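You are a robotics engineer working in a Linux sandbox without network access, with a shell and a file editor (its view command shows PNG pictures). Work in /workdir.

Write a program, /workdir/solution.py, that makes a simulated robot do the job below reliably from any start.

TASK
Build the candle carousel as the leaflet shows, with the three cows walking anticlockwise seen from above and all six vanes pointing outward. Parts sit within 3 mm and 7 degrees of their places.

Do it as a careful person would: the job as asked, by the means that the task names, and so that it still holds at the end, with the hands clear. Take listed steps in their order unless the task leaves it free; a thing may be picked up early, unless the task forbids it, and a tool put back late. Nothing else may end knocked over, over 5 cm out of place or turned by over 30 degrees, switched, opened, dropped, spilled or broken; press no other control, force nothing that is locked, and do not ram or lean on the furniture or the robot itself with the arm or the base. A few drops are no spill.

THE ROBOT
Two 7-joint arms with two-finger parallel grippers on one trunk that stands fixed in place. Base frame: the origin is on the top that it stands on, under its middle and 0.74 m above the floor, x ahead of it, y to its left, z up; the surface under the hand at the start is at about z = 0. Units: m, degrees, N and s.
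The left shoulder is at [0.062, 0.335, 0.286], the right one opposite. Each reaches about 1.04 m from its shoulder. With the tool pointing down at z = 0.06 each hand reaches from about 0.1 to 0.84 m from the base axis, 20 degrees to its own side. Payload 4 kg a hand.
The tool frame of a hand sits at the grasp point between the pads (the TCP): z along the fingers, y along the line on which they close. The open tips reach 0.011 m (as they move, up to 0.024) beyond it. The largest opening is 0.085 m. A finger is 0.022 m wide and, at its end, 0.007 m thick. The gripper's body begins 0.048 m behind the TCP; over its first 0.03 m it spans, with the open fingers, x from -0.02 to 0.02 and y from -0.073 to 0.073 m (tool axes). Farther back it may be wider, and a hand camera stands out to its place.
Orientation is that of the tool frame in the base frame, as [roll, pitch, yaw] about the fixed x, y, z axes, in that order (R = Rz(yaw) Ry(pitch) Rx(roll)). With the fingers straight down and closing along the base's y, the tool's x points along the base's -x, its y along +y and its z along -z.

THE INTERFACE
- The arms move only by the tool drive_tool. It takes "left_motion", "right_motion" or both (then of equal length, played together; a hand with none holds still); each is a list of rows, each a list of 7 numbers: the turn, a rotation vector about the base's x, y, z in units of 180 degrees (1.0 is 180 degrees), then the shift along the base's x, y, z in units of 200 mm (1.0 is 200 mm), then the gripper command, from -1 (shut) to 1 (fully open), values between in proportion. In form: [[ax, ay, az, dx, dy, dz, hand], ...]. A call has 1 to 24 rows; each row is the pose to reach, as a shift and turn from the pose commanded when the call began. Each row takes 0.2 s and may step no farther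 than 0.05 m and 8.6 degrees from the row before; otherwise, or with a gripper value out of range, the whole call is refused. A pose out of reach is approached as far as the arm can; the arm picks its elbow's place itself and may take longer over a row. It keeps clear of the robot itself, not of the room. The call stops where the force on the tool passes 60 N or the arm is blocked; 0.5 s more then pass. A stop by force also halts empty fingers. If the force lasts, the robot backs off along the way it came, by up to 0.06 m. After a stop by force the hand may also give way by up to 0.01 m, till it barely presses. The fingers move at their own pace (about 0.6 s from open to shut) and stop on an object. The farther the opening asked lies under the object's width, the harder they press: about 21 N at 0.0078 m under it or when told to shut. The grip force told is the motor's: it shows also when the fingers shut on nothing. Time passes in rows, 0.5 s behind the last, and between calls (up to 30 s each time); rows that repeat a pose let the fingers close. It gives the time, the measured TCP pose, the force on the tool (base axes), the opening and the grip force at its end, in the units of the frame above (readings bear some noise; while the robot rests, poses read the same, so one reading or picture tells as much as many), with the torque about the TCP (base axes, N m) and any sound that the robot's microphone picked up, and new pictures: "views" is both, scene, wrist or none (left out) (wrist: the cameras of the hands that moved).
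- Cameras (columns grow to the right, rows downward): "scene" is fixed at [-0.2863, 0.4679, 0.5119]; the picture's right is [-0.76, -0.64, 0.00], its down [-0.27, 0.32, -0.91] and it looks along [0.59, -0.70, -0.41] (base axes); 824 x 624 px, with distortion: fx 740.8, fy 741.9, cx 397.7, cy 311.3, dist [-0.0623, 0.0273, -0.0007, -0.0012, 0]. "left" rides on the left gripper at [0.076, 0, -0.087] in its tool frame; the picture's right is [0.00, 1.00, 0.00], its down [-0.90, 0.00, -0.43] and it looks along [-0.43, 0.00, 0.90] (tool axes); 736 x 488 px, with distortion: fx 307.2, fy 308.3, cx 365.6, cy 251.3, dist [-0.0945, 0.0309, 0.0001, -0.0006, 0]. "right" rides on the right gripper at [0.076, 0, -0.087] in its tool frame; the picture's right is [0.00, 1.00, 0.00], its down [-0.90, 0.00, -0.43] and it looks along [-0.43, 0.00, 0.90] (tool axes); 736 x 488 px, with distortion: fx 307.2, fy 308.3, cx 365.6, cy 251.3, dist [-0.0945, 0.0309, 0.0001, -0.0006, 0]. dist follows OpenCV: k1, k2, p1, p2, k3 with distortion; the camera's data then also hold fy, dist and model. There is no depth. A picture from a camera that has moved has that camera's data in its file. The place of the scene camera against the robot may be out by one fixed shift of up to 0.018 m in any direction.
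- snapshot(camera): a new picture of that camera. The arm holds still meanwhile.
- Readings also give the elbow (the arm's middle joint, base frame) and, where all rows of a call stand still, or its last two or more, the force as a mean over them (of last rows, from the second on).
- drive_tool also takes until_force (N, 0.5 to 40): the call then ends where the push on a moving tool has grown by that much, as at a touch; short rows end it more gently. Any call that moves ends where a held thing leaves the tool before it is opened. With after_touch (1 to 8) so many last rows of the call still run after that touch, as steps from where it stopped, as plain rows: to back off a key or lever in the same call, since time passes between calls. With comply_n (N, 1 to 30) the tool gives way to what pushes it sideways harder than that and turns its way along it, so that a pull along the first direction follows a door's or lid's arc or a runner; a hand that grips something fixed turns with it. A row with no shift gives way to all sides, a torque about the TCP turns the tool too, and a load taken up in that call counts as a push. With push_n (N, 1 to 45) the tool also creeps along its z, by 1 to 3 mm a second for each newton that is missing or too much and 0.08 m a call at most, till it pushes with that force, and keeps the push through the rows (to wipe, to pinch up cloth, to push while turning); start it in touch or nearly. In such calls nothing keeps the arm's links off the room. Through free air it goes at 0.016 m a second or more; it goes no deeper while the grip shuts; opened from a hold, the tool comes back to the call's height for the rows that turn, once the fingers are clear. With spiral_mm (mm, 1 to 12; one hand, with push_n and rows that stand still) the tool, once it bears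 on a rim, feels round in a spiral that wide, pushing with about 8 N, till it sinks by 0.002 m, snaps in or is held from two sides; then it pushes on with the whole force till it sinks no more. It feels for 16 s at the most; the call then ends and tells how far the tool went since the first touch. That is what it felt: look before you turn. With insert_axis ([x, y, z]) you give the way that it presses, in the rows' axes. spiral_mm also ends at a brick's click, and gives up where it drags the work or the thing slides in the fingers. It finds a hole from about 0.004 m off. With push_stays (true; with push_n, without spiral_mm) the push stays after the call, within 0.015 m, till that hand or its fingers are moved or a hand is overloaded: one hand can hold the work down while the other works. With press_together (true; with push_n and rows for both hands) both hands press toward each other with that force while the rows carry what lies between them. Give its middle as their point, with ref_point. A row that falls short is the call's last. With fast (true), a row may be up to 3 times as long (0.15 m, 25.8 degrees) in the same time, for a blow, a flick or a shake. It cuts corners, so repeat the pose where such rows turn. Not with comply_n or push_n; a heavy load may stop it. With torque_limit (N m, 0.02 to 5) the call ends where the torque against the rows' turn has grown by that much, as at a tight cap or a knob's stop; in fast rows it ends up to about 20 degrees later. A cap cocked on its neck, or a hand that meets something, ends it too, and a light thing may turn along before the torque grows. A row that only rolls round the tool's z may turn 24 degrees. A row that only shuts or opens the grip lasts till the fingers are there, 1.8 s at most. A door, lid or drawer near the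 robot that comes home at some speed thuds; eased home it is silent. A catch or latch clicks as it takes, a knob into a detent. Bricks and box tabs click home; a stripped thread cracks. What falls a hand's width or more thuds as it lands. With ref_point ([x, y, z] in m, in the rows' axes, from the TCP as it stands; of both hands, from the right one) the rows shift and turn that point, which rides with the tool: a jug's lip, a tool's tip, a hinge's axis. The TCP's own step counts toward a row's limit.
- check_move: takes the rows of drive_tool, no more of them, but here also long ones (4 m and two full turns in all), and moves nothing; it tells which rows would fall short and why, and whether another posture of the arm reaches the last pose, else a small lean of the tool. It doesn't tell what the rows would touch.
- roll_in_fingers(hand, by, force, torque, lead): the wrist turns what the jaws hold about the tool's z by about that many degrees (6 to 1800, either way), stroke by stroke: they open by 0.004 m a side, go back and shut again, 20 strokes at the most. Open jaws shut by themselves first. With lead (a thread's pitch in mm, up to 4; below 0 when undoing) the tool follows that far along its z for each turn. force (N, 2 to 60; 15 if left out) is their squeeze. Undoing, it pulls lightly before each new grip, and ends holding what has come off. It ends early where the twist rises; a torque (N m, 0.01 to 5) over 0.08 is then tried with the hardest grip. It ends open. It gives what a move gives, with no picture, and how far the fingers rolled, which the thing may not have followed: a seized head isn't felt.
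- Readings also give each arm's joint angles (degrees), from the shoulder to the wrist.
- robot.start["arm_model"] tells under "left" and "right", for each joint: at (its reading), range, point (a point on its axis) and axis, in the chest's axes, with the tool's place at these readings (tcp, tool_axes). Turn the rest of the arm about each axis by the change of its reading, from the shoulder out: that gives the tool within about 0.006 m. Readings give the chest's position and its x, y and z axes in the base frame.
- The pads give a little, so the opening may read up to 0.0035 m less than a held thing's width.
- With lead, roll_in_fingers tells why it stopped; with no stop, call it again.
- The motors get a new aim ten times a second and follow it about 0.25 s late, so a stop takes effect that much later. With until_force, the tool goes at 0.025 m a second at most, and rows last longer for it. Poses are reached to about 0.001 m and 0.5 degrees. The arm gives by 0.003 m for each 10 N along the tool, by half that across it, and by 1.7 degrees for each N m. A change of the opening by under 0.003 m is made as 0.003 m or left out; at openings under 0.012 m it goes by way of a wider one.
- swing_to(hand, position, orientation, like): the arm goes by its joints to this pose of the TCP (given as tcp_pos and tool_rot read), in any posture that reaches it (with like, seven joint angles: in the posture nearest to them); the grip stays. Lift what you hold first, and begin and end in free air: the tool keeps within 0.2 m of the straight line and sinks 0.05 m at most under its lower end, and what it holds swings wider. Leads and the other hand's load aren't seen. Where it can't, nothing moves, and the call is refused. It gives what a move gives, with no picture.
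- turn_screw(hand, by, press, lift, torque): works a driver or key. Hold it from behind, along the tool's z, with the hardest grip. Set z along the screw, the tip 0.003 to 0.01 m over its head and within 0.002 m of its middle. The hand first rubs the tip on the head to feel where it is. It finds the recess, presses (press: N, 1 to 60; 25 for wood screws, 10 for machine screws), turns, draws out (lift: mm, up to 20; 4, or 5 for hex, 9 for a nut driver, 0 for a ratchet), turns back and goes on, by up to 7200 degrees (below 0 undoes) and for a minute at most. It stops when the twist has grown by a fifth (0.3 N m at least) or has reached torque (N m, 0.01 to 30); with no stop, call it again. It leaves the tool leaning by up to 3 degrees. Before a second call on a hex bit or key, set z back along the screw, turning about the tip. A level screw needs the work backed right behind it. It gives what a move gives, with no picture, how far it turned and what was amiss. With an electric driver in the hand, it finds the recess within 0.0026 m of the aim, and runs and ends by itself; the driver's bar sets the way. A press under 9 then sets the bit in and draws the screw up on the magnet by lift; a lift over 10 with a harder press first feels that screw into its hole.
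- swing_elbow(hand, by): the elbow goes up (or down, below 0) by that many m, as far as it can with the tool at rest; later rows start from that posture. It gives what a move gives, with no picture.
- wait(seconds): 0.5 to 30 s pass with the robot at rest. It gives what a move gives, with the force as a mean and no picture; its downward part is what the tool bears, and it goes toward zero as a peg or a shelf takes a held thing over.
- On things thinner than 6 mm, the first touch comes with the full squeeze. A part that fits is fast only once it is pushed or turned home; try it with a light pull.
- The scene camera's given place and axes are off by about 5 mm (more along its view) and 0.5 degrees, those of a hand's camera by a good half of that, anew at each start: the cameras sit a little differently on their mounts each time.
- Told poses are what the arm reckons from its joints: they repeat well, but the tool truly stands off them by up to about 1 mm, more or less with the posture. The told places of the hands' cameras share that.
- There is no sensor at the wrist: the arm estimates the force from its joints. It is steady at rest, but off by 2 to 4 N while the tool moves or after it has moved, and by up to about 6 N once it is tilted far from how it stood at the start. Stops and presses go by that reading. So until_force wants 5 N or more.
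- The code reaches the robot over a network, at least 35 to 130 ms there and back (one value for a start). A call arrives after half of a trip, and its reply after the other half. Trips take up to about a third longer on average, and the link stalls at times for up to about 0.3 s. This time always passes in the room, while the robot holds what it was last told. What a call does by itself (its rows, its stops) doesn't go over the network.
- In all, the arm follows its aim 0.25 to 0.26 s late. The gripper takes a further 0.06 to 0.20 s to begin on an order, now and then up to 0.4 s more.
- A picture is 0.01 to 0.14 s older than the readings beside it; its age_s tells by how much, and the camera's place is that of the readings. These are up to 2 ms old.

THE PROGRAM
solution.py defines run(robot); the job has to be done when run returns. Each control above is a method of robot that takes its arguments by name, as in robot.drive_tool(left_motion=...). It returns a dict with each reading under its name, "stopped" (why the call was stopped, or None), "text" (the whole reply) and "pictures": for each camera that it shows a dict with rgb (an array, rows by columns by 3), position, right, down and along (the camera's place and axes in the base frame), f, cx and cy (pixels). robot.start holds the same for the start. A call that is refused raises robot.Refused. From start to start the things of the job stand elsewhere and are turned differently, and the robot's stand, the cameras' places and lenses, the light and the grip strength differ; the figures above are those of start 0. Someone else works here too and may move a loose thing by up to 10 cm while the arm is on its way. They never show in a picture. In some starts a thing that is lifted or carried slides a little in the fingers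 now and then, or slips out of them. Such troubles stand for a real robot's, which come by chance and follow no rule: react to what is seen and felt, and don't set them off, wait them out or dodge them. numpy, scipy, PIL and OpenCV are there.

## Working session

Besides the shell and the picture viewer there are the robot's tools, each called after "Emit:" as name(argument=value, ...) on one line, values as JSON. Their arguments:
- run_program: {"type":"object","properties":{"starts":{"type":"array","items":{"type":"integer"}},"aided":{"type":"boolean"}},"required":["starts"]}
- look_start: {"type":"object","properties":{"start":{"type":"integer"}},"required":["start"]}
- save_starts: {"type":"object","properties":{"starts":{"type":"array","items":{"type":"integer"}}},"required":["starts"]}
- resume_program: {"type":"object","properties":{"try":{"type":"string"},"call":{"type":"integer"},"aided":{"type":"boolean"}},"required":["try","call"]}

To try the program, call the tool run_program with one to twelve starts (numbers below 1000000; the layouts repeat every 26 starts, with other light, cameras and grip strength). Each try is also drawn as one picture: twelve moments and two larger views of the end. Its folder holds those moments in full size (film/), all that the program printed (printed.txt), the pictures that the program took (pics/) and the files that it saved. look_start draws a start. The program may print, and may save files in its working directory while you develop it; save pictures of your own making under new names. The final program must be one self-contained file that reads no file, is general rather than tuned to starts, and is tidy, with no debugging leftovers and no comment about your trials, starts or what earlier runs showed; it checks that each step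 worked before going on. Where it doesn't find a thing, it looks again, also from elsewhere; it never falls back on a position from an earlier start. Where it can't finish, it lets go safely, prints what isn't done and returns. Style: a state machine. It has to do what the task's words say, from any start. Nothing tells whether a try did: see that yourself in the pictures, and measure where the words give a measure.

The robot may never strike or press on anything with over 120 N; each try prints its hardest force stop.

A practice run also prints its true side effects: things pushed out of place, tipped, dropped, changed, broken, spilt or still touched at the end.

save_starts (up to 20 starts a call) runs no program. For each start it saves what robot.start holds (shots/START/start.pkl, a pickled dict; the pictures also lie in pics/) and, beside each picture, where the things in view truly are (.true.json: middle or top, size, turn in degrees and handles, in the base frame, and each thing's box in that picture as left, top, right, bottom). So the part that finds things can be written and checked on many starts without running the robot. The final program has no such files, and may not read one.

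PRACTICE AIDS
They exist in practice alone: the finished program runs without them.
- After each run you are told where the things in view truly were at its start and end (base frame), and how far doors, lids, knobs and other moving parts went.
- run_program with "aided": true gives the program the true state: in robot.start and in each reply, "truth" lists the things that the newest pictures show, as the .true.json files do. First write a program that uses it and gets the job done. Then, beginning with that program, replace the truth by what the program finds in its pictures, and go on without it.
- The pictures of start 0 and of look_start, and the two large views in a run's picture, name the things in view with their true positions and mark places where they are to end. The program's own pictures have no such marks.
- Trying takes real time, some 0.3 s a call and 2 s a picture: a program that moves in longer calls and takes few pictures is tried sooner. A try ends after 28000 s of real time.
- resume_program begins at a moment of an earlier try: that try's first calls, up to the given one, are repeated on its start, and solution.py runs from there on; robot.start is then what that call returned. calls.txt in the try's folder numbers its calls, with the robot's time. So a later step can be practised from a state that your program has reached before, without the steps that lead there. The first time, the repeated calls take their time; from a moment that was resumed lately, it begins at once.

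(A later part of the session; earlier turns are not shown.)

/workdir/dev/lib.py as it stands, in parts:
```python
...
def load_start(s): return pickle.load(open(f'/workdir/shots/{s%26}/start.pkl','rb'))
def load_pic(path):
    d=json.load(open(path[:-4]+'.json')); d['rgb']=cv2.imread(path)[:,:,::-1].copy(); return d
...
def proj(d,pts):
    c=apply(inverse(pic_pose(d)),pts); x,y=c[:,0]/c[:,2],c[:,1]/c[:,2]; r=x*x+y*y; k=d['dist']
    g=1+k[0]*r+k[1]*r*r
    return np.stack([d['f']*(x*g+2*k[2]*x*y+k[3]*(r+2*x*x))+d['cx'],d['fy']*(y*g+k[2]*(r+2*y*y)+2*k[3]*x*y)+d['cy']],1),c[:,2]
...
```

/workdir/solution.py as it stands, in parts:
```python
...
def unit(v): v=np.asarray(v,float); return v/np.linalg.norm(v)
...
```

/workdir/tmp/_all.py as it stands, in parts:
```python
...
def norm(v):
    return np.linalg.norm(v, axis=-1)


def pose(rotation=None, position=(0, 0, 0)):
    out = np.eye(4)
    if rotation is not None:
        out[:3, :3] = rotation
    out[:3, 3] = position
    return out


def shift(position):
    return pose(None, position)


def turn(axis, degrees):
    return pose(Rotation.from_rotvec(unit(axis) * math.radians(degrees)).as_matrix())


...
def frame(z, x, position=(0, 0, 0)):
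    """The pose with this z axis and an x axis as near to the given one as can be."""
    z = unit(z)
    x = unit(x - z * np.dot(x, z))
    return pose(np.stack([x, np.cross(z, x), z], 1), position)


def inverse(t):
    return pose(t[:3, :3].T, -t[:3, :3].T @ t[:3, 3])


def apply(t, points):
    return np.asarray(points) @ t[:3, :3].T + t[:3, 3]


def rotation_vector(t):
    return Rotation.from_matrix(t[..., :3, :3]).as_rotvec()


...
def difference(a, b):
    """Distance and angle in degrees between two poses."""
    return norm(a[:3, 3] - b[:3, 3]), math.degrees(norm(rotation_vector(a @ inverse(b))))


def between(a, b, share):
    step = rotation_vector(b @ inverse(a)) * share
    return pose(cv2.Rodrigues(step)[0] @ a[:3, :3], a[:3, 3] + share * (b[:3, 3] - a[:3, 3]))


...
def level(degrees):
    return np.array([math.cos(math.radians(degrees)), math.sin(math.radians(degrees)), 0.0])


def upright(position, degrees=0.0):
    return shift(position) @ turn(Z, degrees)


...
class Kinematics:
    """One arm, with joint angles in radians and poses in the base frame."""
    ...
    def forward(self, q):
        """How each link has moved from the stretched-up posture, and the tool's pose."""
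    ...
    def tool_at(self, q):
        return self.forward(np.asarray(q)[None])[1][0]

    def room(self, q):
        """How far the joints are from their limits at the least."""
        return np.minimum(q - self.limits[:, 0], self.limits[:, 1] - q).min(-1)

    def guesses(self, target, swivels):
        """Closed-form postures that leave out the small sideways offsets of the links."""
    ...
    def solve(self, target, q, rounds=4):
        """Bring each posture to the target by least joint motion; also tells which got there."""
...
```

View /workdir/tmp/m.png

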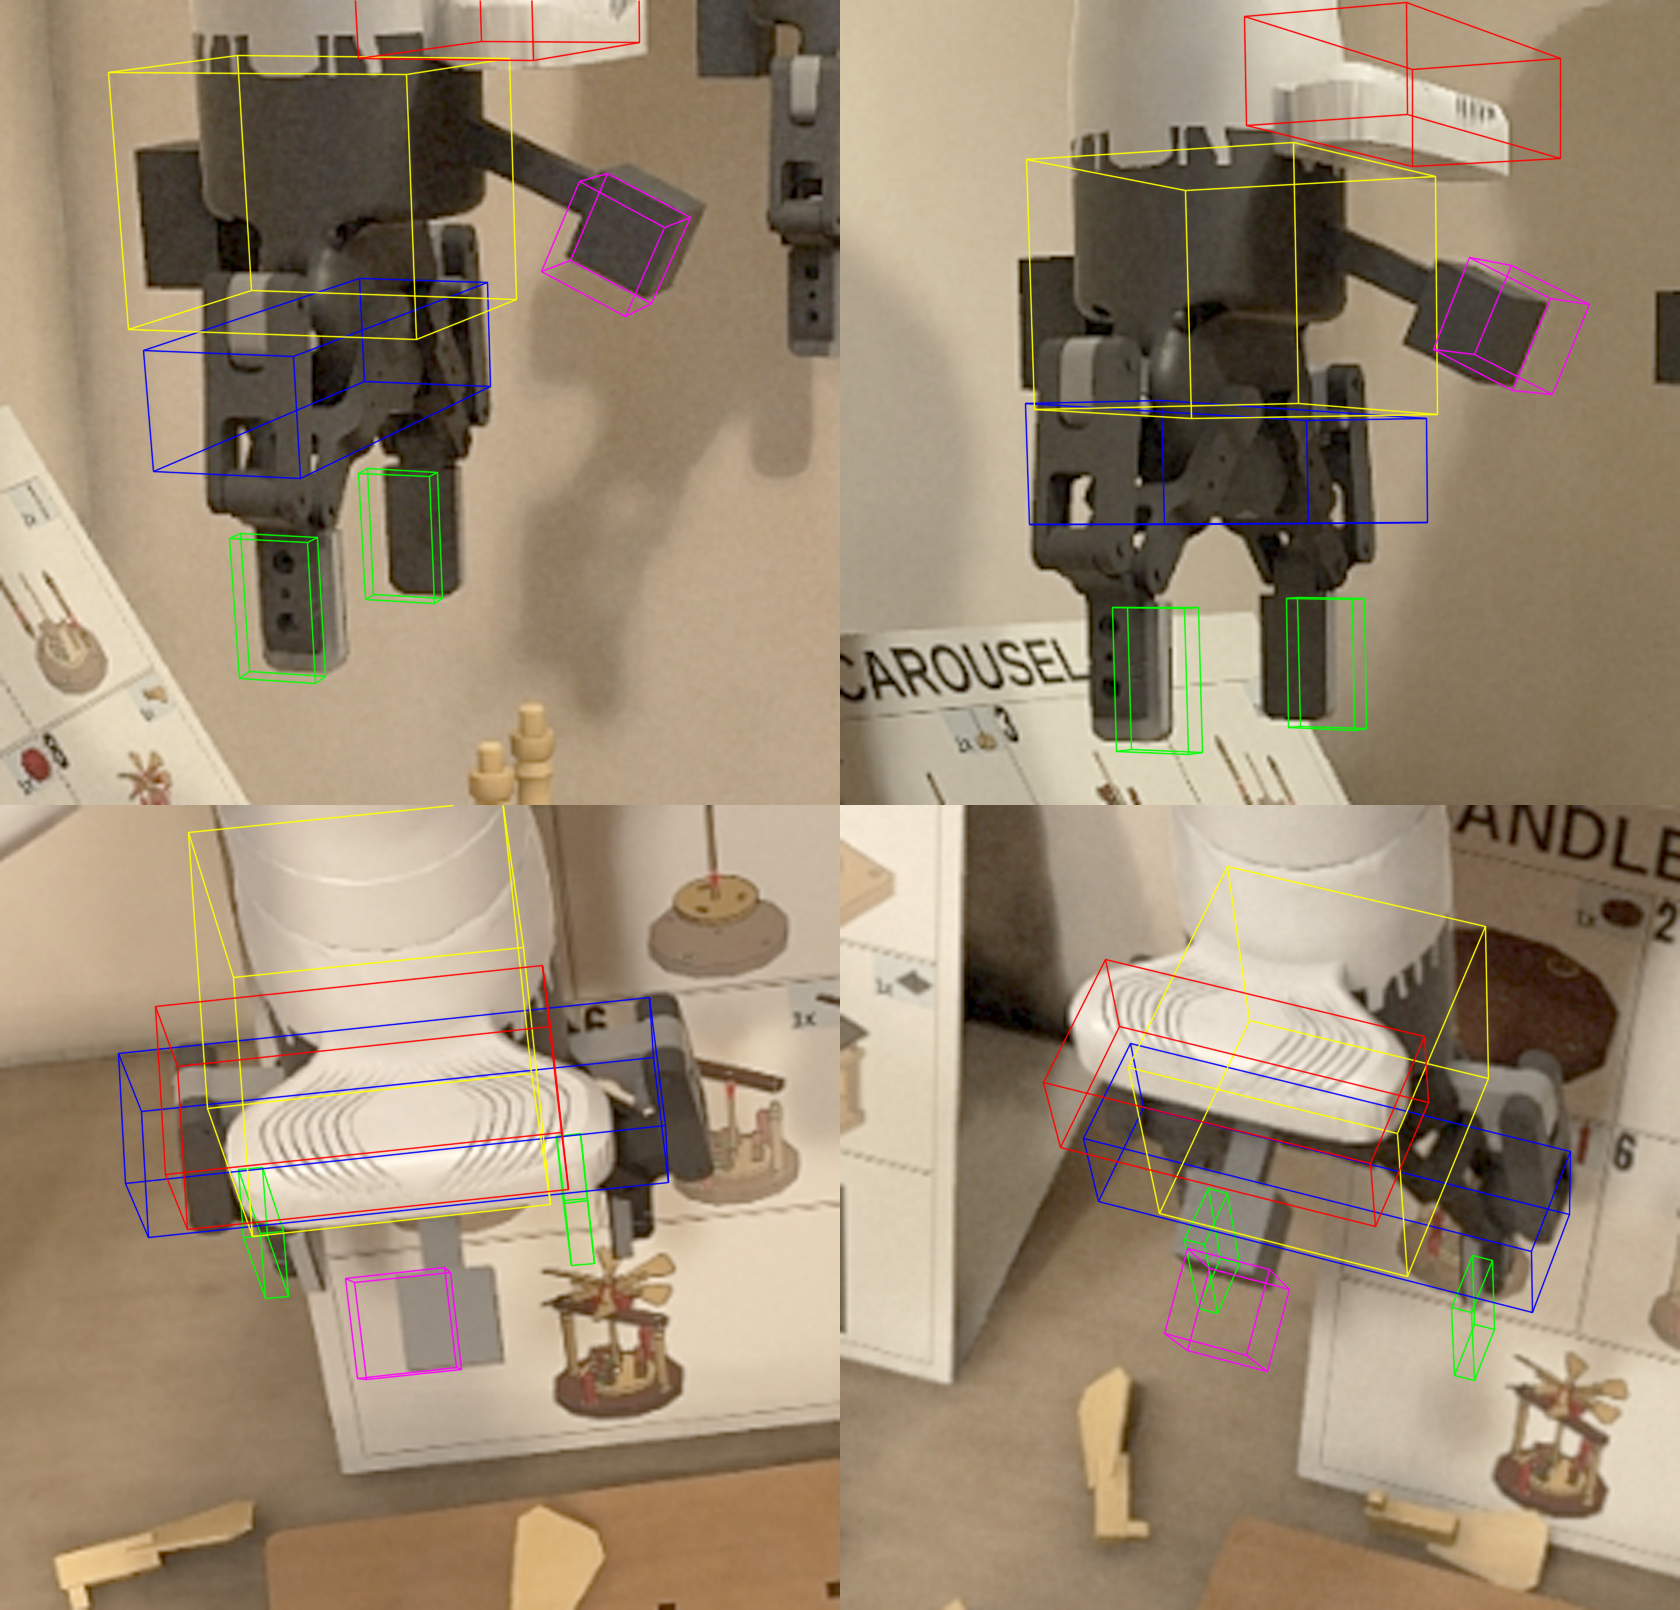

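View /workdir/tmp/m2.png

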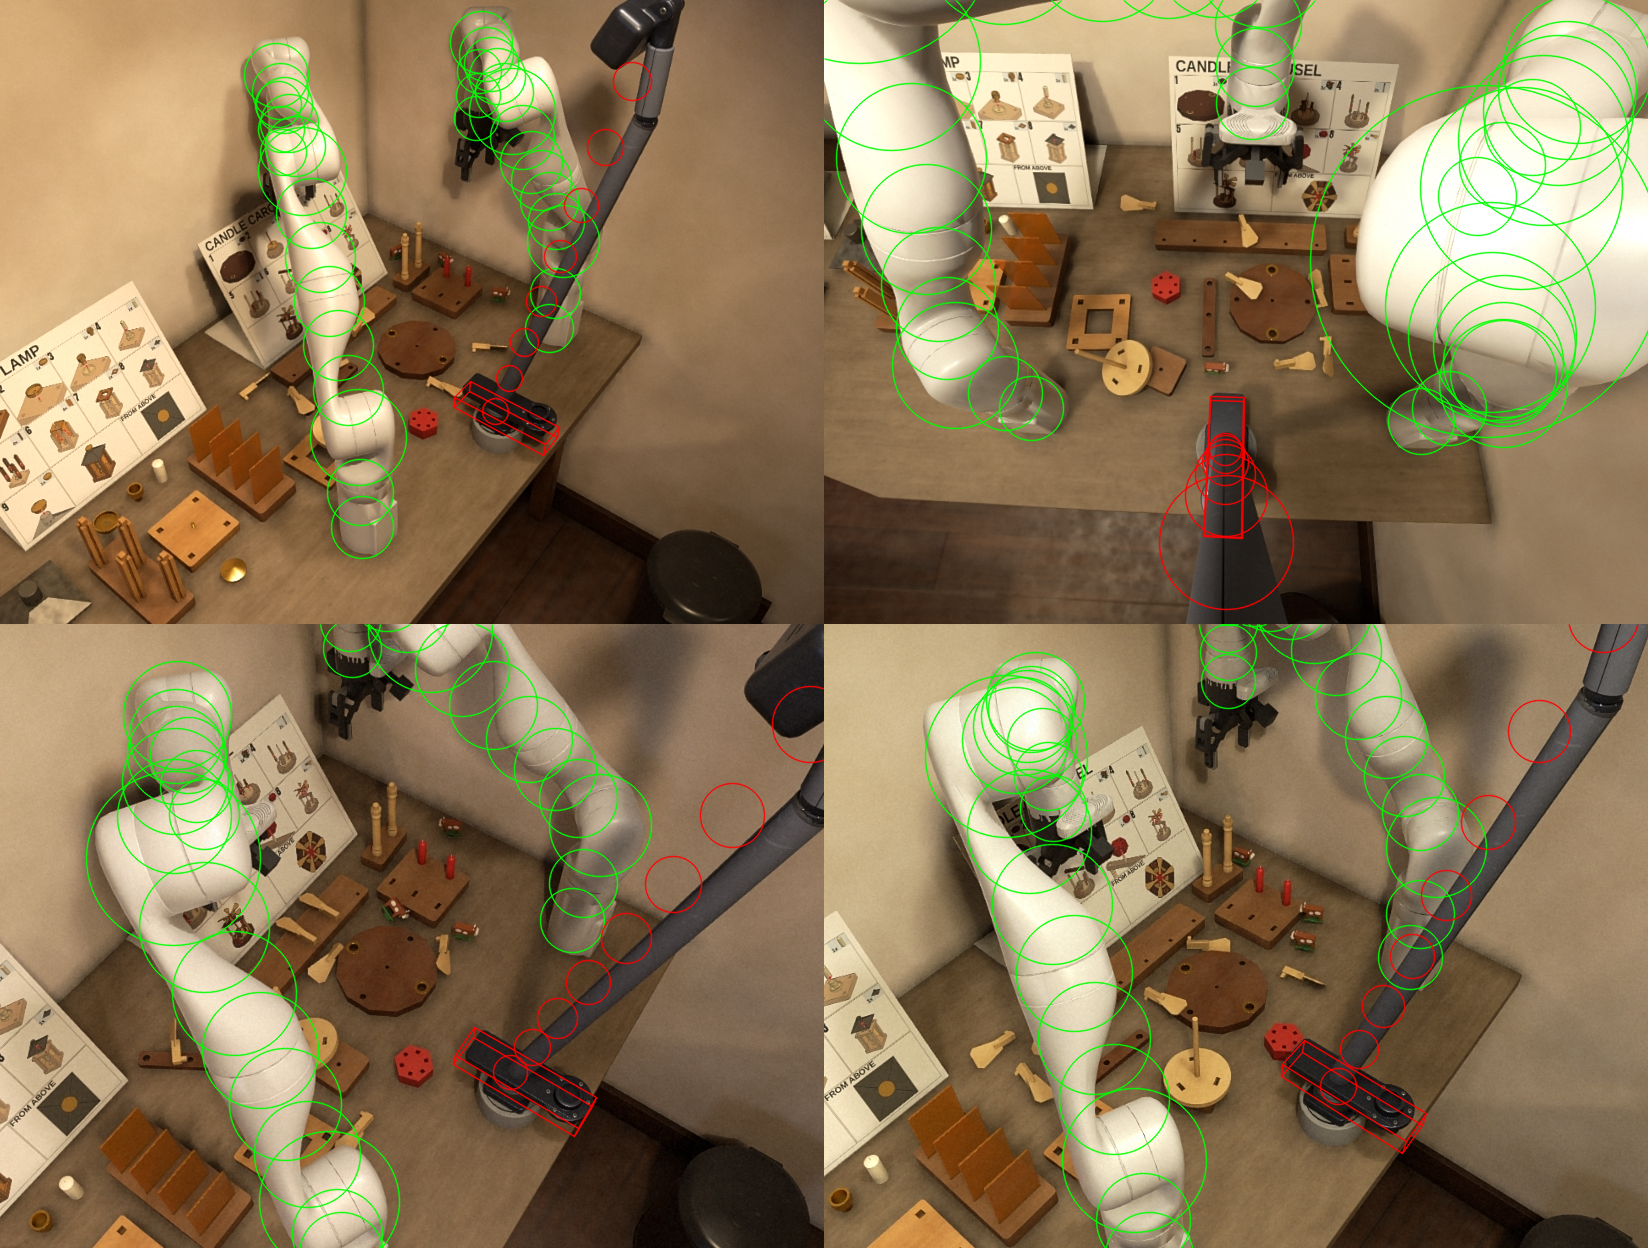

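```bash
cd /workdir; cat > src/b_solids.py <<'E'


# ------------------------------------------------------------------ solids and clearances

class Solids:
    """A set of rounded boxes; it can stand for spheres and capsules too."""

    def __init__(self, poses=(), halves=(), radii=()):
        self.poses = np.reshape(poses, (-1, 4, 4))
        self.halves = np.reshape(halves, (-1, 3))
        self.radii = np.reshape(radii, -1)

    def __add__(self, other):
        return join([self, other])

    def __len__(self):
        return len(self.radii)

    def at(self, t):
        return Solids(t @ self.poses, self.halves, self.radii)

    def grown(self, margin):
        return Solids(self.poses, self.halves, self.radii + margin)

    def only(self, chosen):
        return Solids(self.poses[chosen], self.halves[chosen], self.radii[chosen])


def join(sets):
    sets = list(sets) or [Solids()]
    return Solids(*(np.concatenate([getattr(s, name) for s in sets]) for name in ("poses", "halves", "radii")))


def block(low, high, radius=0.0):
    low, high = np.array(low, float), np.array(high, float)
    return Solids(shift((low + high) / 2), np.abs(high - low) / 2, radius)


def rod(a, b, radius, across=(0.0, 0.0)):
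    """A capsule from a to b; with across, a bar of these half widths, the first along x."""
    a, b = np.array(a, float), np.array(b, float)
    side = X if abs(unit(b - a)[0]) < 0.9 else Y
    return Solids(frame(b - a, side, (a + b) / 2), (*across, norm(b - a) / 2), radius)


def disc(apothem, low, high, sides=12, phase=0.0):
    half = apothem * math.tan(math.pi / sides)
    slab = block((-apothem, -half, low), (apothem, half, high))
    return join(slab.at(turn(Z, phase + 360 * k / sides)) for k in range(sides // 2))


def pair_gaps(pose_a, half_a, pose_b, half_b):
    """The widest separation of two boxes over their likely separating axes, pair by pair."""
    r = pose_a[:, :3, :3].transpose(0, 2, 1) @ pose_b[:, :3, :3]
    d = np.einsum("nji,nj->ni", pose_a[:, :3, :3], pose_b[:, :3, 3] - pose_a[:, :3, 3])
    on_b = d
    for _ in range(3):
        on_a = np.clip(on_b, -half_a, half_a)
        on_b = d + np.einsum("nij,nj->ni", r, np.clip(np.einsum("nji,nj->ni", r, on_a - d), -half_b, half_b))
    sides = r.transpose(0, 2, 1)
    crossed = np.cross(np.eye(3)[None, :, None], sides[:, None]).reshape(-1, 9, 3)
    axes = np.concatenate([np.broadcast_to(np.eye(3), sides.shape), sides, crossed, (on_b - on_a)[:, None]], 1)
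    length = norm(axes)
    gaps = np.abs(axes @ d[..., None]) - np.abs(axes) @ half_a[..., None] - np.abs(axes @ r) @ half_b[..., None]
    return np.where(length > 1e-6, gaps[..., 0] / np.maximum(length, 1e-6), -1.0).max(1)


def gaps_of(poses, solids, world, cap):
    """For n placings of all the solids (n, solids, 4, 4), the least gap to the world, up to cap."""
    least = np.full(len(poses), float(cap))
    if not len(world) or not len(poses):
        return least
    size = (np.abs(poses[..., :3, :3]) @ solids.halves[..., None])[..., 0] + solids.radii[:, None] + cap
    world_size = (np.abs(world.poses[:, :3, :3]) @ world.halves[..., None])[..., 0] + world.radii[:, None]
    low, high = poses[..., :3, 3] - size, poses[..., :3, 3] + size
    world_low, world_high = world.poses[:, :3, 3] - world_size, world.poses[:, :3, 3] + world_size
    g, w = np.nonzero(((low.min(0)[:, None] < world_high) & (high.max(0)[:, None] > world_low)).all(2))
    n, k = np.nonzero(((low[:, g] < world_high[w]) & (high[:, g] > world_low[w])).all(2))
    for i in range(0, len(n), 20000):
        a, b, c = n[i:i + 20000], g[k[i:i + 20000]], w[k[i:i + 20000]]
        gaps = pair_gaps(poses[a, b], solids.halves[b], world.poses[c], world.halves[c])
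        np.minimum.at(least, a, gaps - solids.radii[b] - world.radii[c])
    return least


def clearance(solids, places, world, cap=0.02):
    """The least gap between the world and the solids at each of these places, up to cap."""
    places = np.reshape(places, (-1, 4, 4))
    return gaps_of(places[:, None] @ solids.poses, solids, world, cap)


OPEN = 0.085
CAMERA = shift((0.076, 0, -0.087)) @ turn(Y, -25.55) @ turn(Z, 90)


def tip_reach(opening):
    """How far the finger tips stand beyond the TCP; they swing on links as they open."""
    return math.sqrt(0.0575 ** 2 - (opening / 2 - 0.0057) ** 2) - 0.033


def pad_solids(opening):
    h, tip = opening / 2, tip_reach(opening)
    pad = block((-0.011, h, tip - 0.0375), (0.011, h + 0.0075, tip))
    return pad + pad.at(turn(Z, 180))


def finger_solids(opening):
    h, tip = opening / 2, tip_reach(opening)
    crank = (0, 0.055 + 0.17 * h, -0.064 - 0.55 * h)
    finger = join([block((-0.0195, h + 0.001, tip - 0.058), (0.0195, h + 0.016, tip - 0.0375)),
                   rod((0, h + 0.009, tip - 0.042), (0, h + 0.026, tip - 0.051), 0.006, (0.009, 0.001)),
                   rod((0, h + 0.026, tip - 0.051), crank, 0.007, (0.012, 0.001)),
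                   rod((0, 0.013, -0.078), (0, h + 0.008, tip - 0.048), 0.006, (0.014, 0.0)),
                   rod((0, 0.03, -0.084), crank, 0.008, (0.008, 0.001))])
    return pad_solids(opening) + finger + finger.at(turn(Z, 180))


PALM = join([rod((0, 0, -0.108), (0, 0, -0.27), 0.043),
             block((-0.02, -0.036, -0.1), (0.02, 0.036, -0.066), 0.003),
             block((-0.047, -0.018, -0.124), (-0.03, 0.018, -0.082), 0.002),
             block((-0.013, -0.013, -0.027), (0.013, 0.013, 0.0), 0.002).at(CAMERA),
             rod((0.03, 0, -0.124), (0.075, 0, -0.102), 0.008),
             block((0.03, -0.036, -0.158), (0.062, 0.036, -0.152), 0.011)])


def hand_solids(opening):
    return finger_solids(opening) + PALM


TABLE = block((-1, -2, -0.2), (2, 2, 0))
TRUNK = join([disc(0.052, 0, 0.085, 8), block((-0.125, -0.027, 0.08), (0.078, 0.027, 0.118)),
              rod((0, 0, 0.1), (-0.2, 0, 0.72), 0.028), rod((-0.2, 0, 0.72), (-0.1, 0, 0.86), 0.08)])
E
cat > src/e_arm.py <<'E'


# ------------------------------------------------------------------ one arm

class Trouble(Exception):
    """A step did not go as planned."""


SWIVELS = np.arange(-75, 76, 15)
JOINT_COST = np.array([1.0, 1.0, 0.7, 0.7, 0.4, 0.5, 0.25])


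class Arm:
    """Postures, routes and moves of one arm, kept clear of the solids it is given."""

    def __init__(self, link, side):
        self.link, self.side = link, side
        start = link.reading
        chest = pose(np.array(start["chest axes"]).T, start["chest position"])
        self.kin = Kinematics(start["arm_model"][side], chest)
        p, axes = self.kin.points, self.kin.axes
        self.column = rod(p[0] * [1, 1, 0], p[1], 0.055) + rod(p[1] - 0.01 * Z, p[1], 0.075)
        self.limbs = join([rod(p[1] + 0.05 * Z, p[3], 0.056),
                           rod(p[3] - 0.028 * axes[3], p[3] + 0.028 * axes[3], 0.056),
                           rod(p[3], p[5], 0.049),
                           rod(p[5] - 0.025 * axes[5], p[5] + 0.025 * axes[5], 0.046),
                           rod(p[5], p[5] + 0.07 * Z, 0.052)])
        self.limb_links = [1, 2, 3, 4, 5]
        self.aim = self.tool
        self.opening = OPEN
        self.load = Solids()
        self.random = np.random.default_rng(0)

    def read(self, name):
        return np.array(self.link.reading[f"{self.side}_{name}"], float)

    @property
    def tool(self):
        return pose(Rotation.from_euler("xyz", self.read("tool_rot"), degrees=True).as_matrix(), self.read("tcp_pos"))

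    @property
    def joints(self):
        return np.radians(self.read("joint angles"))

    @property
    def width(self):
        return float(self.read("gripper_width"))

    def hand(self):
        return hand_solids(max(self.width, self.opening)) + self.load

    def solids(self, q=None, hand=None):
        """The whole arm in a posture, as an obstacle for the other one."""
        links, tools = self.kin.forward((self.joints if q is None else q)[None])
        limbs = Solids(links[0, self.limb_links] @ self.limbs.poses, self.limbs.halves, self.limbs.radii)
        return self.column + limbs + (self.hand() if hand is None else hand).at(tools[0])

    def limb_gaps(self, q, world, cap=0.05):
        """Clearance of the links from the world, and of the hand from its own shoulder."""
        links, tools = self.kin.forward(q)
        gaps = gaps_of(links[:, self.limb_links] @ self.limbs.poses, self.limbs, world, cap)
        gaps = np.minimum(gaps, clearance(PALM, tools, self.column, cap))
        upper_arm = np.linalg.inv(links[:, 1]) @ tools
        return np.minimum(gaps, clearance(PALM, upper_arm, self.limbs.only([0]), cap))

    def postures(self, target, world, near=None):
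        """Postures that reach a pose with the links clear, and their costs, the best first."""
        q = self.kin.guesses(target, SWIVELS)
        q = q[self.kin.room(q) > 0.08]
        if len(q):
            q, reached = self.kin.solve(target, q, 3)
            q = q[reached & (self.kin.room(q) > 0.12)]
        if not len(q):
            return q, np.zeros(0)
        gaps = self.limb_gaps(q, world)
        elbow = self.kin.shoulder[2] + self.kin.upper * np.cos(q[:, 1])
        cost = (0.25 * np.abs(q - (self.joints if near is None else near)) @ JOINT_COST
                + 30 * (0.05 - gaps) + 4 * np.maximum(0.45 - self.kin.room(q), 0)
                + 4 * np.maximum(0.58 - elbow, 0) + 3 * np.maximum(0.35 - np.abs(q[:, 5]), 0)
                + 3 * np.maximum(0.4 - q[:, 3], 0) + 0.6 * (q[:, 1] < 0))
        order = [i for i in np.argsort(cost) if gaps[i] > 0.015]
        return q[order], cost[order]

    def follow(self, q, targets, world):
        """The posture after straight moves through these poses, or None if a limit or solid is in the way."""
        here, trace = self.kin.tool_at(q), [q]
        for target in targets:
            distance, angle = difference(here, target)
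            count = math.ceil(max(distance / 0.04, angle / 12, 1e-3))
            for k in range(1, count + 1):
                q, reached = self.kin.solve(between(here, target, k / count), q[None], 3)
                q = q[0]
                if not reached[0] or self.kin.room(q) < 0.07:
                    return None
                trace.append(q)
            here = target
        return q if self.limb_gaps(np.array(trace), world).min() > 0.012 else None

    def gaps_along(self, q, world, hand):
        tools = self.kin.forward(q)[1]
        return np.minimum(self.limb_gaps(q, world, 0.03), clearance(hand, tools, world + self.column, 0.03))

    def route(self, goal, world):
        """Postures to pass on a free way to the goal posture, or None."""
        start, hand = self.joints, self.hand()
        ends = np.array([start, goal])
        end_gaps = self.gaps_along(ends, world, hand)

        def free(a, b):
            q = np.linspace(a, b, int(np.abs(b - a).max() / 0.035) + 2)
            away = np.abs(q[:, None] - ends).max(2)
            wanted = np.minimum(0.025, (np.minimum(end_gaps, 0.02) - 0.004 + 0.05 * away).min(1))
            return all((self.gaps_along(q[k::4], world, hand) > wanted[k::4]).all() for k in (2, 0, 1, 3) if k < len(q))

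        if free(start, goal):
            return [goal]
        trees = [[(start, None)], [(goal, None)]]
        for tree in trees:
            root = tree[0][0]
            for rise in (0.06, 0.12, 0.2):
                q, reached = self.kin.solve(shift(rise * Z) @ self.kin.tool_at(root), root[None], 6)
                if reached[0] and self.kin.room(q[0]) > 0.05 and free(tree[-1][0], q[0]):
                    tree.append((q[0], tree[-1]))
        for attempt in range(500):
            grow, other = trees[attempt % 2], trees[1 - attempt % 2]
            if attempt > 1:
                wish = start + self.random.random() * (goal - start) + self.random.normal(0, 0.7, 7)
                wish = np.clip(wish, *(self.kin.limits + [0.1, -0.1]).T)
                node = min(grow, key=lambda n: np.abs(n[0] - wish) @ JOINT_COST)
                step = node[0] + (wish - node[0]) * min(1, 0.7 / np.abs(wish - node[0]).max())
                if not free(node[0], step):
                    continue
                grow.append((step, node))
            meeting = min(other[-1:] if attempt < 2 else other, key=lambda n: np.abs(n[0] - grow[-1][0]) @ JOINT_COST)
            if free(grow[-1][0], meeting[0]):
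                path = self.branch(grow[-1])[::-1] + self.branch(meeting)
                return self.shortened(path[::-1] if attempt % 2 else path, free)
        return None

    @staticmethod
    def branch(node):
        return [node[0]] + (Arm.branch(node[1]) if node[1] else [])

    @staticmethod
    def shortened(path, free):
        kept, i = [], 0
        while i < len(path) - 1:
            i = next(j for j in range(len(path) - 1, i, -1) if j == i + 1 or free(path[i], path[j]))
            kept.append(path[i])
        return kept

    def swing(self, q):
        """Go straight in joint space, in as many pieces as keep the tool near a straight line."""
        tools = self.kin.forward(np.linspace(self.joints, q, 9))[1][:, :3, 3]
        if (norm(tools - np.linspace(tools[0], tools[-1], 9)).max() > 0.12
                or tools[:, 2].min() < min(tools[0, 2], tools[-1, 2]) - 0.03):
            self.swing((self.joints + q) / 2)
            return self.swing(q)
        target = self.kin.tool_at(q)
        self.link.call("swing_to", hand=self.side, position=target[:3, 3].tolist(), like=np.degrees(q).tolist(),
                       orientation=Rotation.from_matrix(target[:3, :3]).as_euler("xyz", degrees=True).tolist())
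        self.aim = target
        if self.link.reading["stopped"] or difference(self.tool, target)[0] > 0.01:
            self.aim = self.tool
            raise Trouble(f"the {self.side} arm was stopped on its way")

    def travel(self, goal, world):
        path = self.route(goal, world)
        if path is None:
            raise Trouble(f"the {self.side} arm has no free way")
        for q in path:
            self.swing(q)

    def drive(self, targets, **options):
        """One call that passes these poses, one to a row; tells why it stopped, if it did."""
        grip = 2 * self.opening / OPEN - 1
        rows = [[*(rotation_vector(t @ inverse(self.aim)) / np.pi).tolist(),
                 *((t[:3, 3] - self.aim[:3, 3]) / 0.2).tolist(), grip] for t in targets]
        stopped = self.link.call("drive_tool", **{self.side + "_motion": rows}, **options)["stopped"]
        self.aim = targets[-1]
        if stopped or difference(self.tool, self.aim)[0] > 0.004:
            self.aim = self.tool
        return stopped

    def slide(self, target, pace=0.025, **options):
        """Move the tool straight to a pose, so many metres to a row."""
        start = self.aim
        distance, angle = difference(start, target)
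        count = math.ceil(max(distance / pace, angle / 6, 1e-3))
        rows = [between(start, target, k / count) for k in range(1, count + 1)]
        for i in range(0, count, 24):
            stopped = self.drive(rows[i:i + 24], **options)
            if stopped:
                return stopped
        return None

    def set_fingers(self, opening):
        self.opening = float(np.clip(opening, 0, OPEN))
        self.drive([self.aim] * 2)


class Link:
    """The robot's interface, with the newest readings kept."""

    def __init__(self, robot):
        self.robot, self.reading = robot, dict(robot.start)

    def call(self, name, **arguments):
        try:
            reply = getattr(self.robot, name)(**arguments)
        except self.robot.Refused as refusal:
            raise Trouble(f"{name} was refused: {refusal}") from None
        self.reading.update(reply)
        return reply
E
cat > dev/build.py <<'E'
import glob,sys
src=''.join(open(f).read() for f in sorted(glob.glob('/workdir/src/*.py')))
for f in sys.argv[1:]: src+='\n\n'+open(f).read()
open('/workdir/solution.py','w').write(src); compile(src,'solution.py','exec')
E
cat > dev/x_close.py <<'E'
import time
np.set_printoptions(precision=3,suppress=True,linewidth=200)
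def run(robot):
    link=Link(robot); arms={s:Arm(link,s) for s in('left','right')}
    tr=robot.start['truth']
    base=[t for t in tr if 'base' in t['name']][0]['centre']
    W=[TABLE,TRUNK,block((-1,-1,0),(1,-.44,2)),block((.70,-1,0),(1,1,2)),block((.15,.3,0),(.5,.9,.12)),
       block((0,-1,0),(.1,1,.34)).at(shift((.49,0,0))@turn(Y,35)),block((0,-.45,0),(.5,.3,.03))]
    for t in tr:
        c=np.array(t['centre']);s=np.array(t['size'])/2
        W.append(block(-s,s).at(upright(c,t['yaw'])))
    W=join(W)
    def world(h): return W+arms['left' if h=='right' else 'right'].solids().grown(.02)
    for h,p in(('left',(.3,.4,.35)),('right',(.35,-.3,.35))):
        best=None
        for yaw in range(0,360,45):
            q,c=arms[h].postures(frame(-Z,level(yaw),p),world(h))
            if len(q) and(best is None or c[0]<best[0]):best=(c[0],q[0])
        arms[h].park=best[1]
    arms['left'].travel(arms['left'].park,world('left'))
    def look(h,target,az,el,dist,tag):
        a=arms[h];w=world(h);along=-(level(az)*math.cos(math.radians(el))+Z*math.sin(math.radians(el)))
        for d in (dist,dist+.02,dist+.04,dist+.07):
            opts=[]
            for roll in range(0,360,30):
                T=frame(along,level(az+90),np.array(target)-along*d)@turn(Z,roll)@turn(X,-8)@inverse(CAMERA)
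                if clearance(a.hand(),T,w)[0]<.012: continue
                q,c=a.postures(T,w)
                if len(q):opts.append((c[0],q[0]))
            if opts:break
        if not opts: print('no view',tag,az,el);return
        q=min(opts,key=lambda o:o[0])[1];t=time.time()
        try: a.travel(q,w)
        except Trouble as e: print(tag,az,el,e);return
        t1=time.time();a.drive([a.aim]);o=link.call('snapshot',camera=h)
        print(tag,az,el,round(d,2),'dq',np.degrees(a.joints-q).round(1),'err',(1000*(a.tool[:3,3]-a.aim[:3,3])).round(1),round(t1-t,1),link.reading['clock'])
    for tag,p,d in(('cow',(.246,-.184,.02),.16),('base',(.298,-.084,.018),.19),('hub',(.177,.02,.015),.16),('vane161',(.187,-.076,.01),.16),('pillar',(.412,-.253,.1),.17),('candle',(.274,-.343,.05),.16)):
        for az,el in((0,88),(20,40),(110,35),(200,35),(290,45)): look('right',p,az,el,d,tag)
    arms['right'].travel(arms['right'].park,world('right'))
    for tag,p,d in(('vane75',(.137,.09,.01),.16),('vane0',(.42,.06,.03),.16),('bar',(.331,.1,.01),.17),('platter',(.32,.219,.03),.2)):
        for az,el in((0,88),(0,45),(90,35),(180,35),(270,35)): look('left',p,az,el,d,tag)
    for az in(120,180,240): look('left',(.32,.219,.08),az,20,.2,'spindle')
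E
python3 dev/build.py dev/x_close.py
cat > dev/fake.py <<'E'
# kinematic stand-in for the robot, to catch errors before a try
class FakeRobot:
    class Refused(Exception): pass
    def __init__(s,n):
        s.start=load_start(n); s.start['truth']=json.load(open(f'/workdir/shots/{n%26}/pics/000_scene.true.json'))['things']
        s.K={h:Kinematics(s.start['arm_model'][h],shift(s.start['chest position'])) for h in('left','right')}
        s.q={h:np.radians(s.start[h+'_joint angles']) for h in s.K}; s.n=0; s.w={h:.085 for h in s.K}
    def reply(s):
        o={'stopped':None,'text':'','clock':0,'pictures':{}}; s.n+=1
        for h in s.K:
            T=s.K[h].tool_at(s.q[h]); o[h+'_tcp_pos']=T[:3,3]; o[h+'_tool_rot']=Rotation.from_matrix(T[:3,:3]).as_euler('xyz',degrees=True); o[h+'_joint angles']=np.degrees(s.q[h]); o[h+'_gripper_width']=s.w[h]
        return o
    def swing_to(s,hand,position,orientation,like): s.q[hand]=np.radians(like); return s.reply()
    def drive_tool(s,**k):
        for h in s.K:
            if h+'_motion' in k:
                T0=s.K[h].tool_at(s.q[h])
                for r in k[h+'_motion']:
                    T=pose(Rotation.from_rotvec(np.array(r[:3])*np.pi).as_matrix()@T0[:3,:3],T0[:3,3]+.2*np.array(r[3:6])); s.q[h]=s.K[h].solve(T,s.q[h][None])[0][0]; s.w[h]=(r[6]+1)*.0425
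        return s.reply()
    def snapshot(s,camera):
        o=s.reply(); d=dict(s.start['pictures'][camera])
        if camera!='scene':
            T=s.K[camera].tool_at(s.q[camera])@CAMERA; d.update(position=T[:3,3],right=T[:3,0],down=T[:3,1],along=T[:3,2])
        o['pictures']={camera:d}; return o
E
cat > tmp/t3.py <<'E'
exec(open('/workdir/dev/lib.py').read());exec(open('/workdir/dev/fake.py').read());exec(open('/workdir/dev/x_close.py').read())
print(CAMERA);t=time.time();run(FakeRobot(2));print(time.time()-t)
E
python3 tmp/t3.py | cut -c1-60 | awk 'NR<6 || /no /||/arm/; END{print}'
```

```text
[[ 0.    -0.902 -0.431  0.076]
 [ 1.     0.     0.     0.   ]
 [ 0.    -0.431  0.902 -0.087]
 [ 0.     0.     0.     1.   ]]
cow 0 88 0.16 dq [0. 0. 0. 0. 0. 0. 0.] err [0.  0.1 0. ] 0.
no view cow 200 35
no view base 200 35
no view hub 110 35
no view hub 200 35
no view vane161 200 35
no view pillar 200 35
no view pillar 290 45
no view candle 200 35
no view candle 290 45
no view vane75 90 35
no view vane75 180 35
no view bar 90 35
5.458456993103027
```

Emit:
run_program(starts=[2], aided=true)

```text
start 2: the program ran to its end; ended at 424 s after 175 calls; force stops 0; side effects: none; picture: runs/005_start2/film.png
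truly, at the start (base frame, m): carousel base middle [0.298, -0.084, 0.009], turned -90.0 degrees; carousel platter middle [0.32, 0.219, 0.079], turned -78.0 degrees; wooden cow middle [0.112, -0.01, 0.02], turned -64.0 degrees; wooden cow middle [0.246, -0.184, 0.02], turned 108.0 degrees; wooden cow middle [0.139, -0.078, 0.02], turned 38.0 degrees; carousel pillar middle [0.412, -0.253, 0.082], turned -77.0 degrees; carousel candle middle [0.274, -0.343, 0.045], turned -91.0 degrees; carousel pillar middle [0.425, -0.308, 0.082], turned -77.0 degrees; carousel candle middle [0.334, -0.344, 0.045], turned -91.0 degrees; carousel crossbar middle [0.331, 0.111, 0.006], turned -91.0 degrees; carousel hub middle [0.177, 0.02, 0.013], turned -90.0 degrees; carousel vane middle [0.137, 0.09, 0.01], turned -49.0 degrees; carousel vane middle [0.42, 0.06, 0.029], turned -22.0 degrees; carousel vane middle [0.472, 0.202, 0.01], turned -84.0 degrees; carousel vane middle [0.187, -0.076, 0.009], turned -95.0 degrees; carousel vane middle [0.113, -0.137, 0.01], turned 144.0 degrees
truly, at the end (base frame, m): carousel base middle [0.298, -0.084, 0.009], turned -90.0 degrees; carousel platter middle [0.32, 0.219, 0.079], turned -78.0 degrees; wooden cow middle [0.112, -0.01, 0.02], turned -64.0 degrees; wooden cow middle [0.246, -0.184, 0.02], turned 108.0 degrees; wooden cow middle [0.139, -0.078, 0.02], turned 38.0 degrees; carousel pillar middle [0.412, -0.253, 0.082], turned -77.0 degrees; carousel candle middle [0.274, -0.343, 0.045], turned -91.0 degrees; carousel pillar middle [0.425, -0.308, 0.082], turned -77.0 degrees; carousel candle middle [0.334, -0.344, 0.045], turned -91.0 degrees; carousel crossbar middle [0.331, 0.111, 0.006], turned -91.0 degrees; carousel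 hub middle [0.177, 0.02, 0.013], turned -90.0 degrees; carousel vane middle [0.137, 0.09, 0.01], turned -49.0 degrees; carousel vane middle [0.42, 0.06, 0.029], turned -22.0 degrees; carousel vane middle [0.472, 0.202, 0.01], turned -84.0 degrees; carousel vane middle [0.187, -0.076, 0.009], turned -95.0 degrees; carousel vane middle [0.113, -0.137, 0.01], turned 144.0 degrees
00 35
vane161 290 45 0.16 dq [-0.   0.   0.2  0.1 -0.2  0.1  0.2] err [0.2 0.4 0. ] 4.6 142.2
pillar 0 88 0.17 dq [ 0.9 -0.2  1.2  0.2 -0.6 -0.3  0.5] err [-0.5  0.3 -0. ] 2.5 148.2
pillar 20 40 0.17 dq [-0.4 -0.2 -0.7  0.2  0.3 -0.2 -0.4] err [-0.1 -0.   0.1] 3.4 157.1
pillar 110 35 0.17 dq [-0.8  0.1 -1.4 -0.   0.9  0.4 -0.9] err [ 0.6 -0.1 -0.2] 3.5 165.9
no view pillar 200 35
no view pillar 290 45
candle 0 88 0.16 dq [ 0.2  0.3  0.3 -0.1 -0.1  0.2  0.1] err [-0.2  0.   0. ] 7.8 182.2
candle 20 40 0.2 dq [-1.4 -2.  -3.5  0.   1.9 -1.3 -3.1] err [-0.4  0.  -0.2] 5.1 194.0
candle 110 35 0.16 dq [ 1.1  0.1  1.4  0.  -0.5 -0.5  0.5] err [ 0.1  0.4 -0.3] 2.9 201.2
no view candle 200 35
no view candle 290 45
vane75 0 88 0.16 dq [-1.   0.4 -1.4 -0.1  1.2  0.2 -1. ] err [ 0.2  0.3 -0.2] 4.7 228.8
vane75 0 45 0.16 dq [ 0.7 -0.3  0.9  0.1 -0.7  0.   0.7] err [-0.5  0.1  0.3] 6.8 244.5
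no view vane75 90 35
no view vane75 180 35
vane75 270 35 0.18 dq [-0.6  0.1 -0.9 -0.   0.6  0.1 -0.7] err [ 0.1 -0.   0.1] 3.3 253.1
vane0 0 88 0.16 dq [ 0.6 -0.1  1.   0.1 -0.8 -0.3  0.6] err [-0.3 -0.1  0.2] 4.6 263.6
vane0 0 45 0.16 dq [-0.5 -0.  -0.9  0.1  0.5 -0.2 -0.4] err [ 0.  -0.2  0. ] 3.4 271.7
vane0 90 35 0.16 dq [-0.3 -0.2 -0.6  0.2  0.2 -0.5 -0.2] err [-0.   0.3 -0. ] 2.5 277.6
vane0 180 35 0.16 dq [ 0.8 -0.6  1.5  0.2 -0.2  1.4  0.3] err [0.1 0.1 0.6] 5.3 289.3
vane0 270 35 0.16 dq [-0.3  0.1 -1.2 -0.1  0.9 -0.4 -0.6] err [-0.1 -0.1  0.2] 1.9 293.9
bar 0 88 0.17 dq [-1.5  0.5 -2.4  0.3  2.  -0.6 -2.1] err [ 0.1  0.3 -0.1] 4.6 304.9
bar 0 45 0.17 dq [ 0.3  0.   0.5 -0.  -0.3  0.1  0.4] err [ 0.2  0.3 -0.4] 5.4 316.4
no view bar 90 35
bar 180 35 0.17 dq [ 0.7 -0.7  1.3  0.2 -0.1 -1.3  0.3] err [-0.   0.  -0.2] 5.7 329.3
bar 270 35 0.17 dq [ 0.9 -0.1  1.1 -0.2 -0.5 -0.1  0.4] err [-0.3 -0.4  0.1] 2.7 336.3
platter 0 88 0.27 dq [ 1.8 -0.   2.   0.1 -0.4 -0.1  0.4] err [-0.6 -0.4  0.3] 4.7 347.2
platter 0 45 0.27 dq [-0.2  0.  -0.2 -0.   0.  -0.1 -0. ] err [ 0.  -0.3  0.2] 3.1 354.9
platter 90 35 0.27 dq [ 0.1  0.1  0.3 -0.  -0.3  0.2  0.6] err [ 0.2 -0.3 -0.2] 2.6 360.5
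platter 180 35 0.27 dq [ 1.3 -2.   2.5  0.1 -3.7  1.1  4.9] err [ 0.3 -0.5  0.3] 5.5 371.4
platter 270 35 0.24 dq [ 0.1 -0.1  0.4  0.  -0.2 -0.2  0.3] err [ 0.5  0.3 -0.1] 6.0 383.8
spindle 120 20 0.27 dq [-0.   0.1  0.2 -0.1 -0.1  0.2  0.3] err [-0.1  0.   0.3] 6.6 397.0
spindle 180 20 0.27 dq [-3.4  0.2 -3.7 -0.2  2.   2.4 -3.4] err [ 0.3  0.2 -0.2] 14.3 423.9
spindle 240 20 the left arm has no free way
```

```bash
cd /workdir; paste <(ls runs/005_start2/pics/*.png | grep -v 000_ | xargs -n1 basename) <(grep dq runs/005_start2/printed.txt | cut -d' ' -f1-4) | tr '\n' ';'; cat > dev/crop.py <<'E'
exec(open('/workdir/dev/lib.py').read())
def upview(d,c,half,N=560,gamma=.8):
    """virtual pinhole view centred on c with z up; returns image and its camera"""
    o=np.array(d['position']);a=unit(np.array(c)-o); up=Z if abs(a[2])<.97 else X
    T=frame(a,np.cross(a,up),o); f=N/2/(half/norm(np.array(c)-o))
    v=dict(position=o,along=T[:3,2],right=T[:3,0],down=T[:3,1],f=f,fy=f,cx=N/2,cy=N/2,dist=[0]*5)
    u,w=np.meshgrid(np.arange(N),np.arange(N));P=apply(T,np.stack([(u-N/2)/f,(w-N/2)/f,u*0+1],-1).reshape(-1,3))
    uv,_=proj(d,P);im=cv2.remap(d['rgb'][:,:,::-1].copy(),uv[:,0].reshape(N,N).astype('f4'),uv[:,1].reshape(N,N).astype('f4'),cv2.INTER_CUBIC)
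    return (255*(im/255.)**gamma).astype(np.uint8),v
def grid(ims,cols,out='/workdir/tmp/m.png'):
    ims=list(ims)
    while len(ims)%cols: ims.append(ims[0]*0)
    cv2.imwrite(out,np.vstack([np.hstack(ims[i:i+cols]) for i in range(0,len(ims),cols)]))
def R5(n): return load_pic(glob.glob(f'/workdir/runs/005_start2/pics/{n:03d}_*.png')[0])
E
```

```text
008_right.png	cow 0 88 0.16;013_right.png	cow 20 40 0.16;017_right.png	cow 110 35 0.16;022_right.png	cow 290 45 0.16;028_right.png	base 0 88 0.19;032_right.png	base 20 40 0.19;035_right.png	base 110 35 0.19;040_right.png	base 290 45 0.19;045_right.png	hub 0 88 0.16;050_right.png	hub 20 40 0.16;055_right.png	hub 290 45 0.16;060_right.png	vane161 0 88 0.16;065_right.png	vane161 20 40 0.16;070_right.png	vane161 110 35 0.16;075_right.png	vane161 290 45 0.16;079_right.png	pillar 0 88 0.17;084_right.png	pillar 20 40 0.17;089_right.png	pillar 110 35 0.17;096_right.png	candle 0 88 0.16;101_right.png	candle 20 40 0.2;106_right.png	candle 110 35 0.16;114_left.png	vane75 0 88 0.16;119_left.png	vane75 0 45 0.16;123_left.png	vane75 270 35 0.18;128_left.png	vane0 0 88 0.16;132_left.png	vane0 0 45 0.16;137_left.png	vane0 90 35 0.16;142_left.png	vane0 180 35 0.16;146_left.png	vane0 270 35 0.16;150_left.png	bar 0 88 0.17;156_left.png	bar 0 45 0.17;162_left.png	bar 180 35 0.17;166_left.png	bar 270 35 0.17;171_left.png	platter 0 88 0.27;175_left.png	platter 0 45 0.27;179_left.png	platter 90 35 0.27;185_left.png	platter 180 35 0.27;191_left.png	platter 270 35 0.24;197_left.png	spindle 120 20 0.27;208_left.png	spindle 180 20 0.27;
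```

```bash
cd /workdir; cat > tmp/t4.py <<'E'
exec(open('/workdir/dev/crop.py').read())
ims=[upview(R5(n),(.246,-.184,.02),.034,450,.6)[0] for n in(8,13,17,22)]
ims+=[upview(R5(n),(.187,-.076,.01),.048,450)[0] for n in(60,65,70,75)]
ims+=[upview(R5(n),(.42,.06,.03),.048,450)[0] for n in(128,132,137,146)]
ims+=[upview(R5(n),(.137,.09,.01),.048,450)[0] for n in(114,119,123)]+[upview(R5(142),(.42,.06,.03),.048,450)[0]]
grid(ims,4)
E
python3 tmp/t4.py
```

```text
(no output)
```

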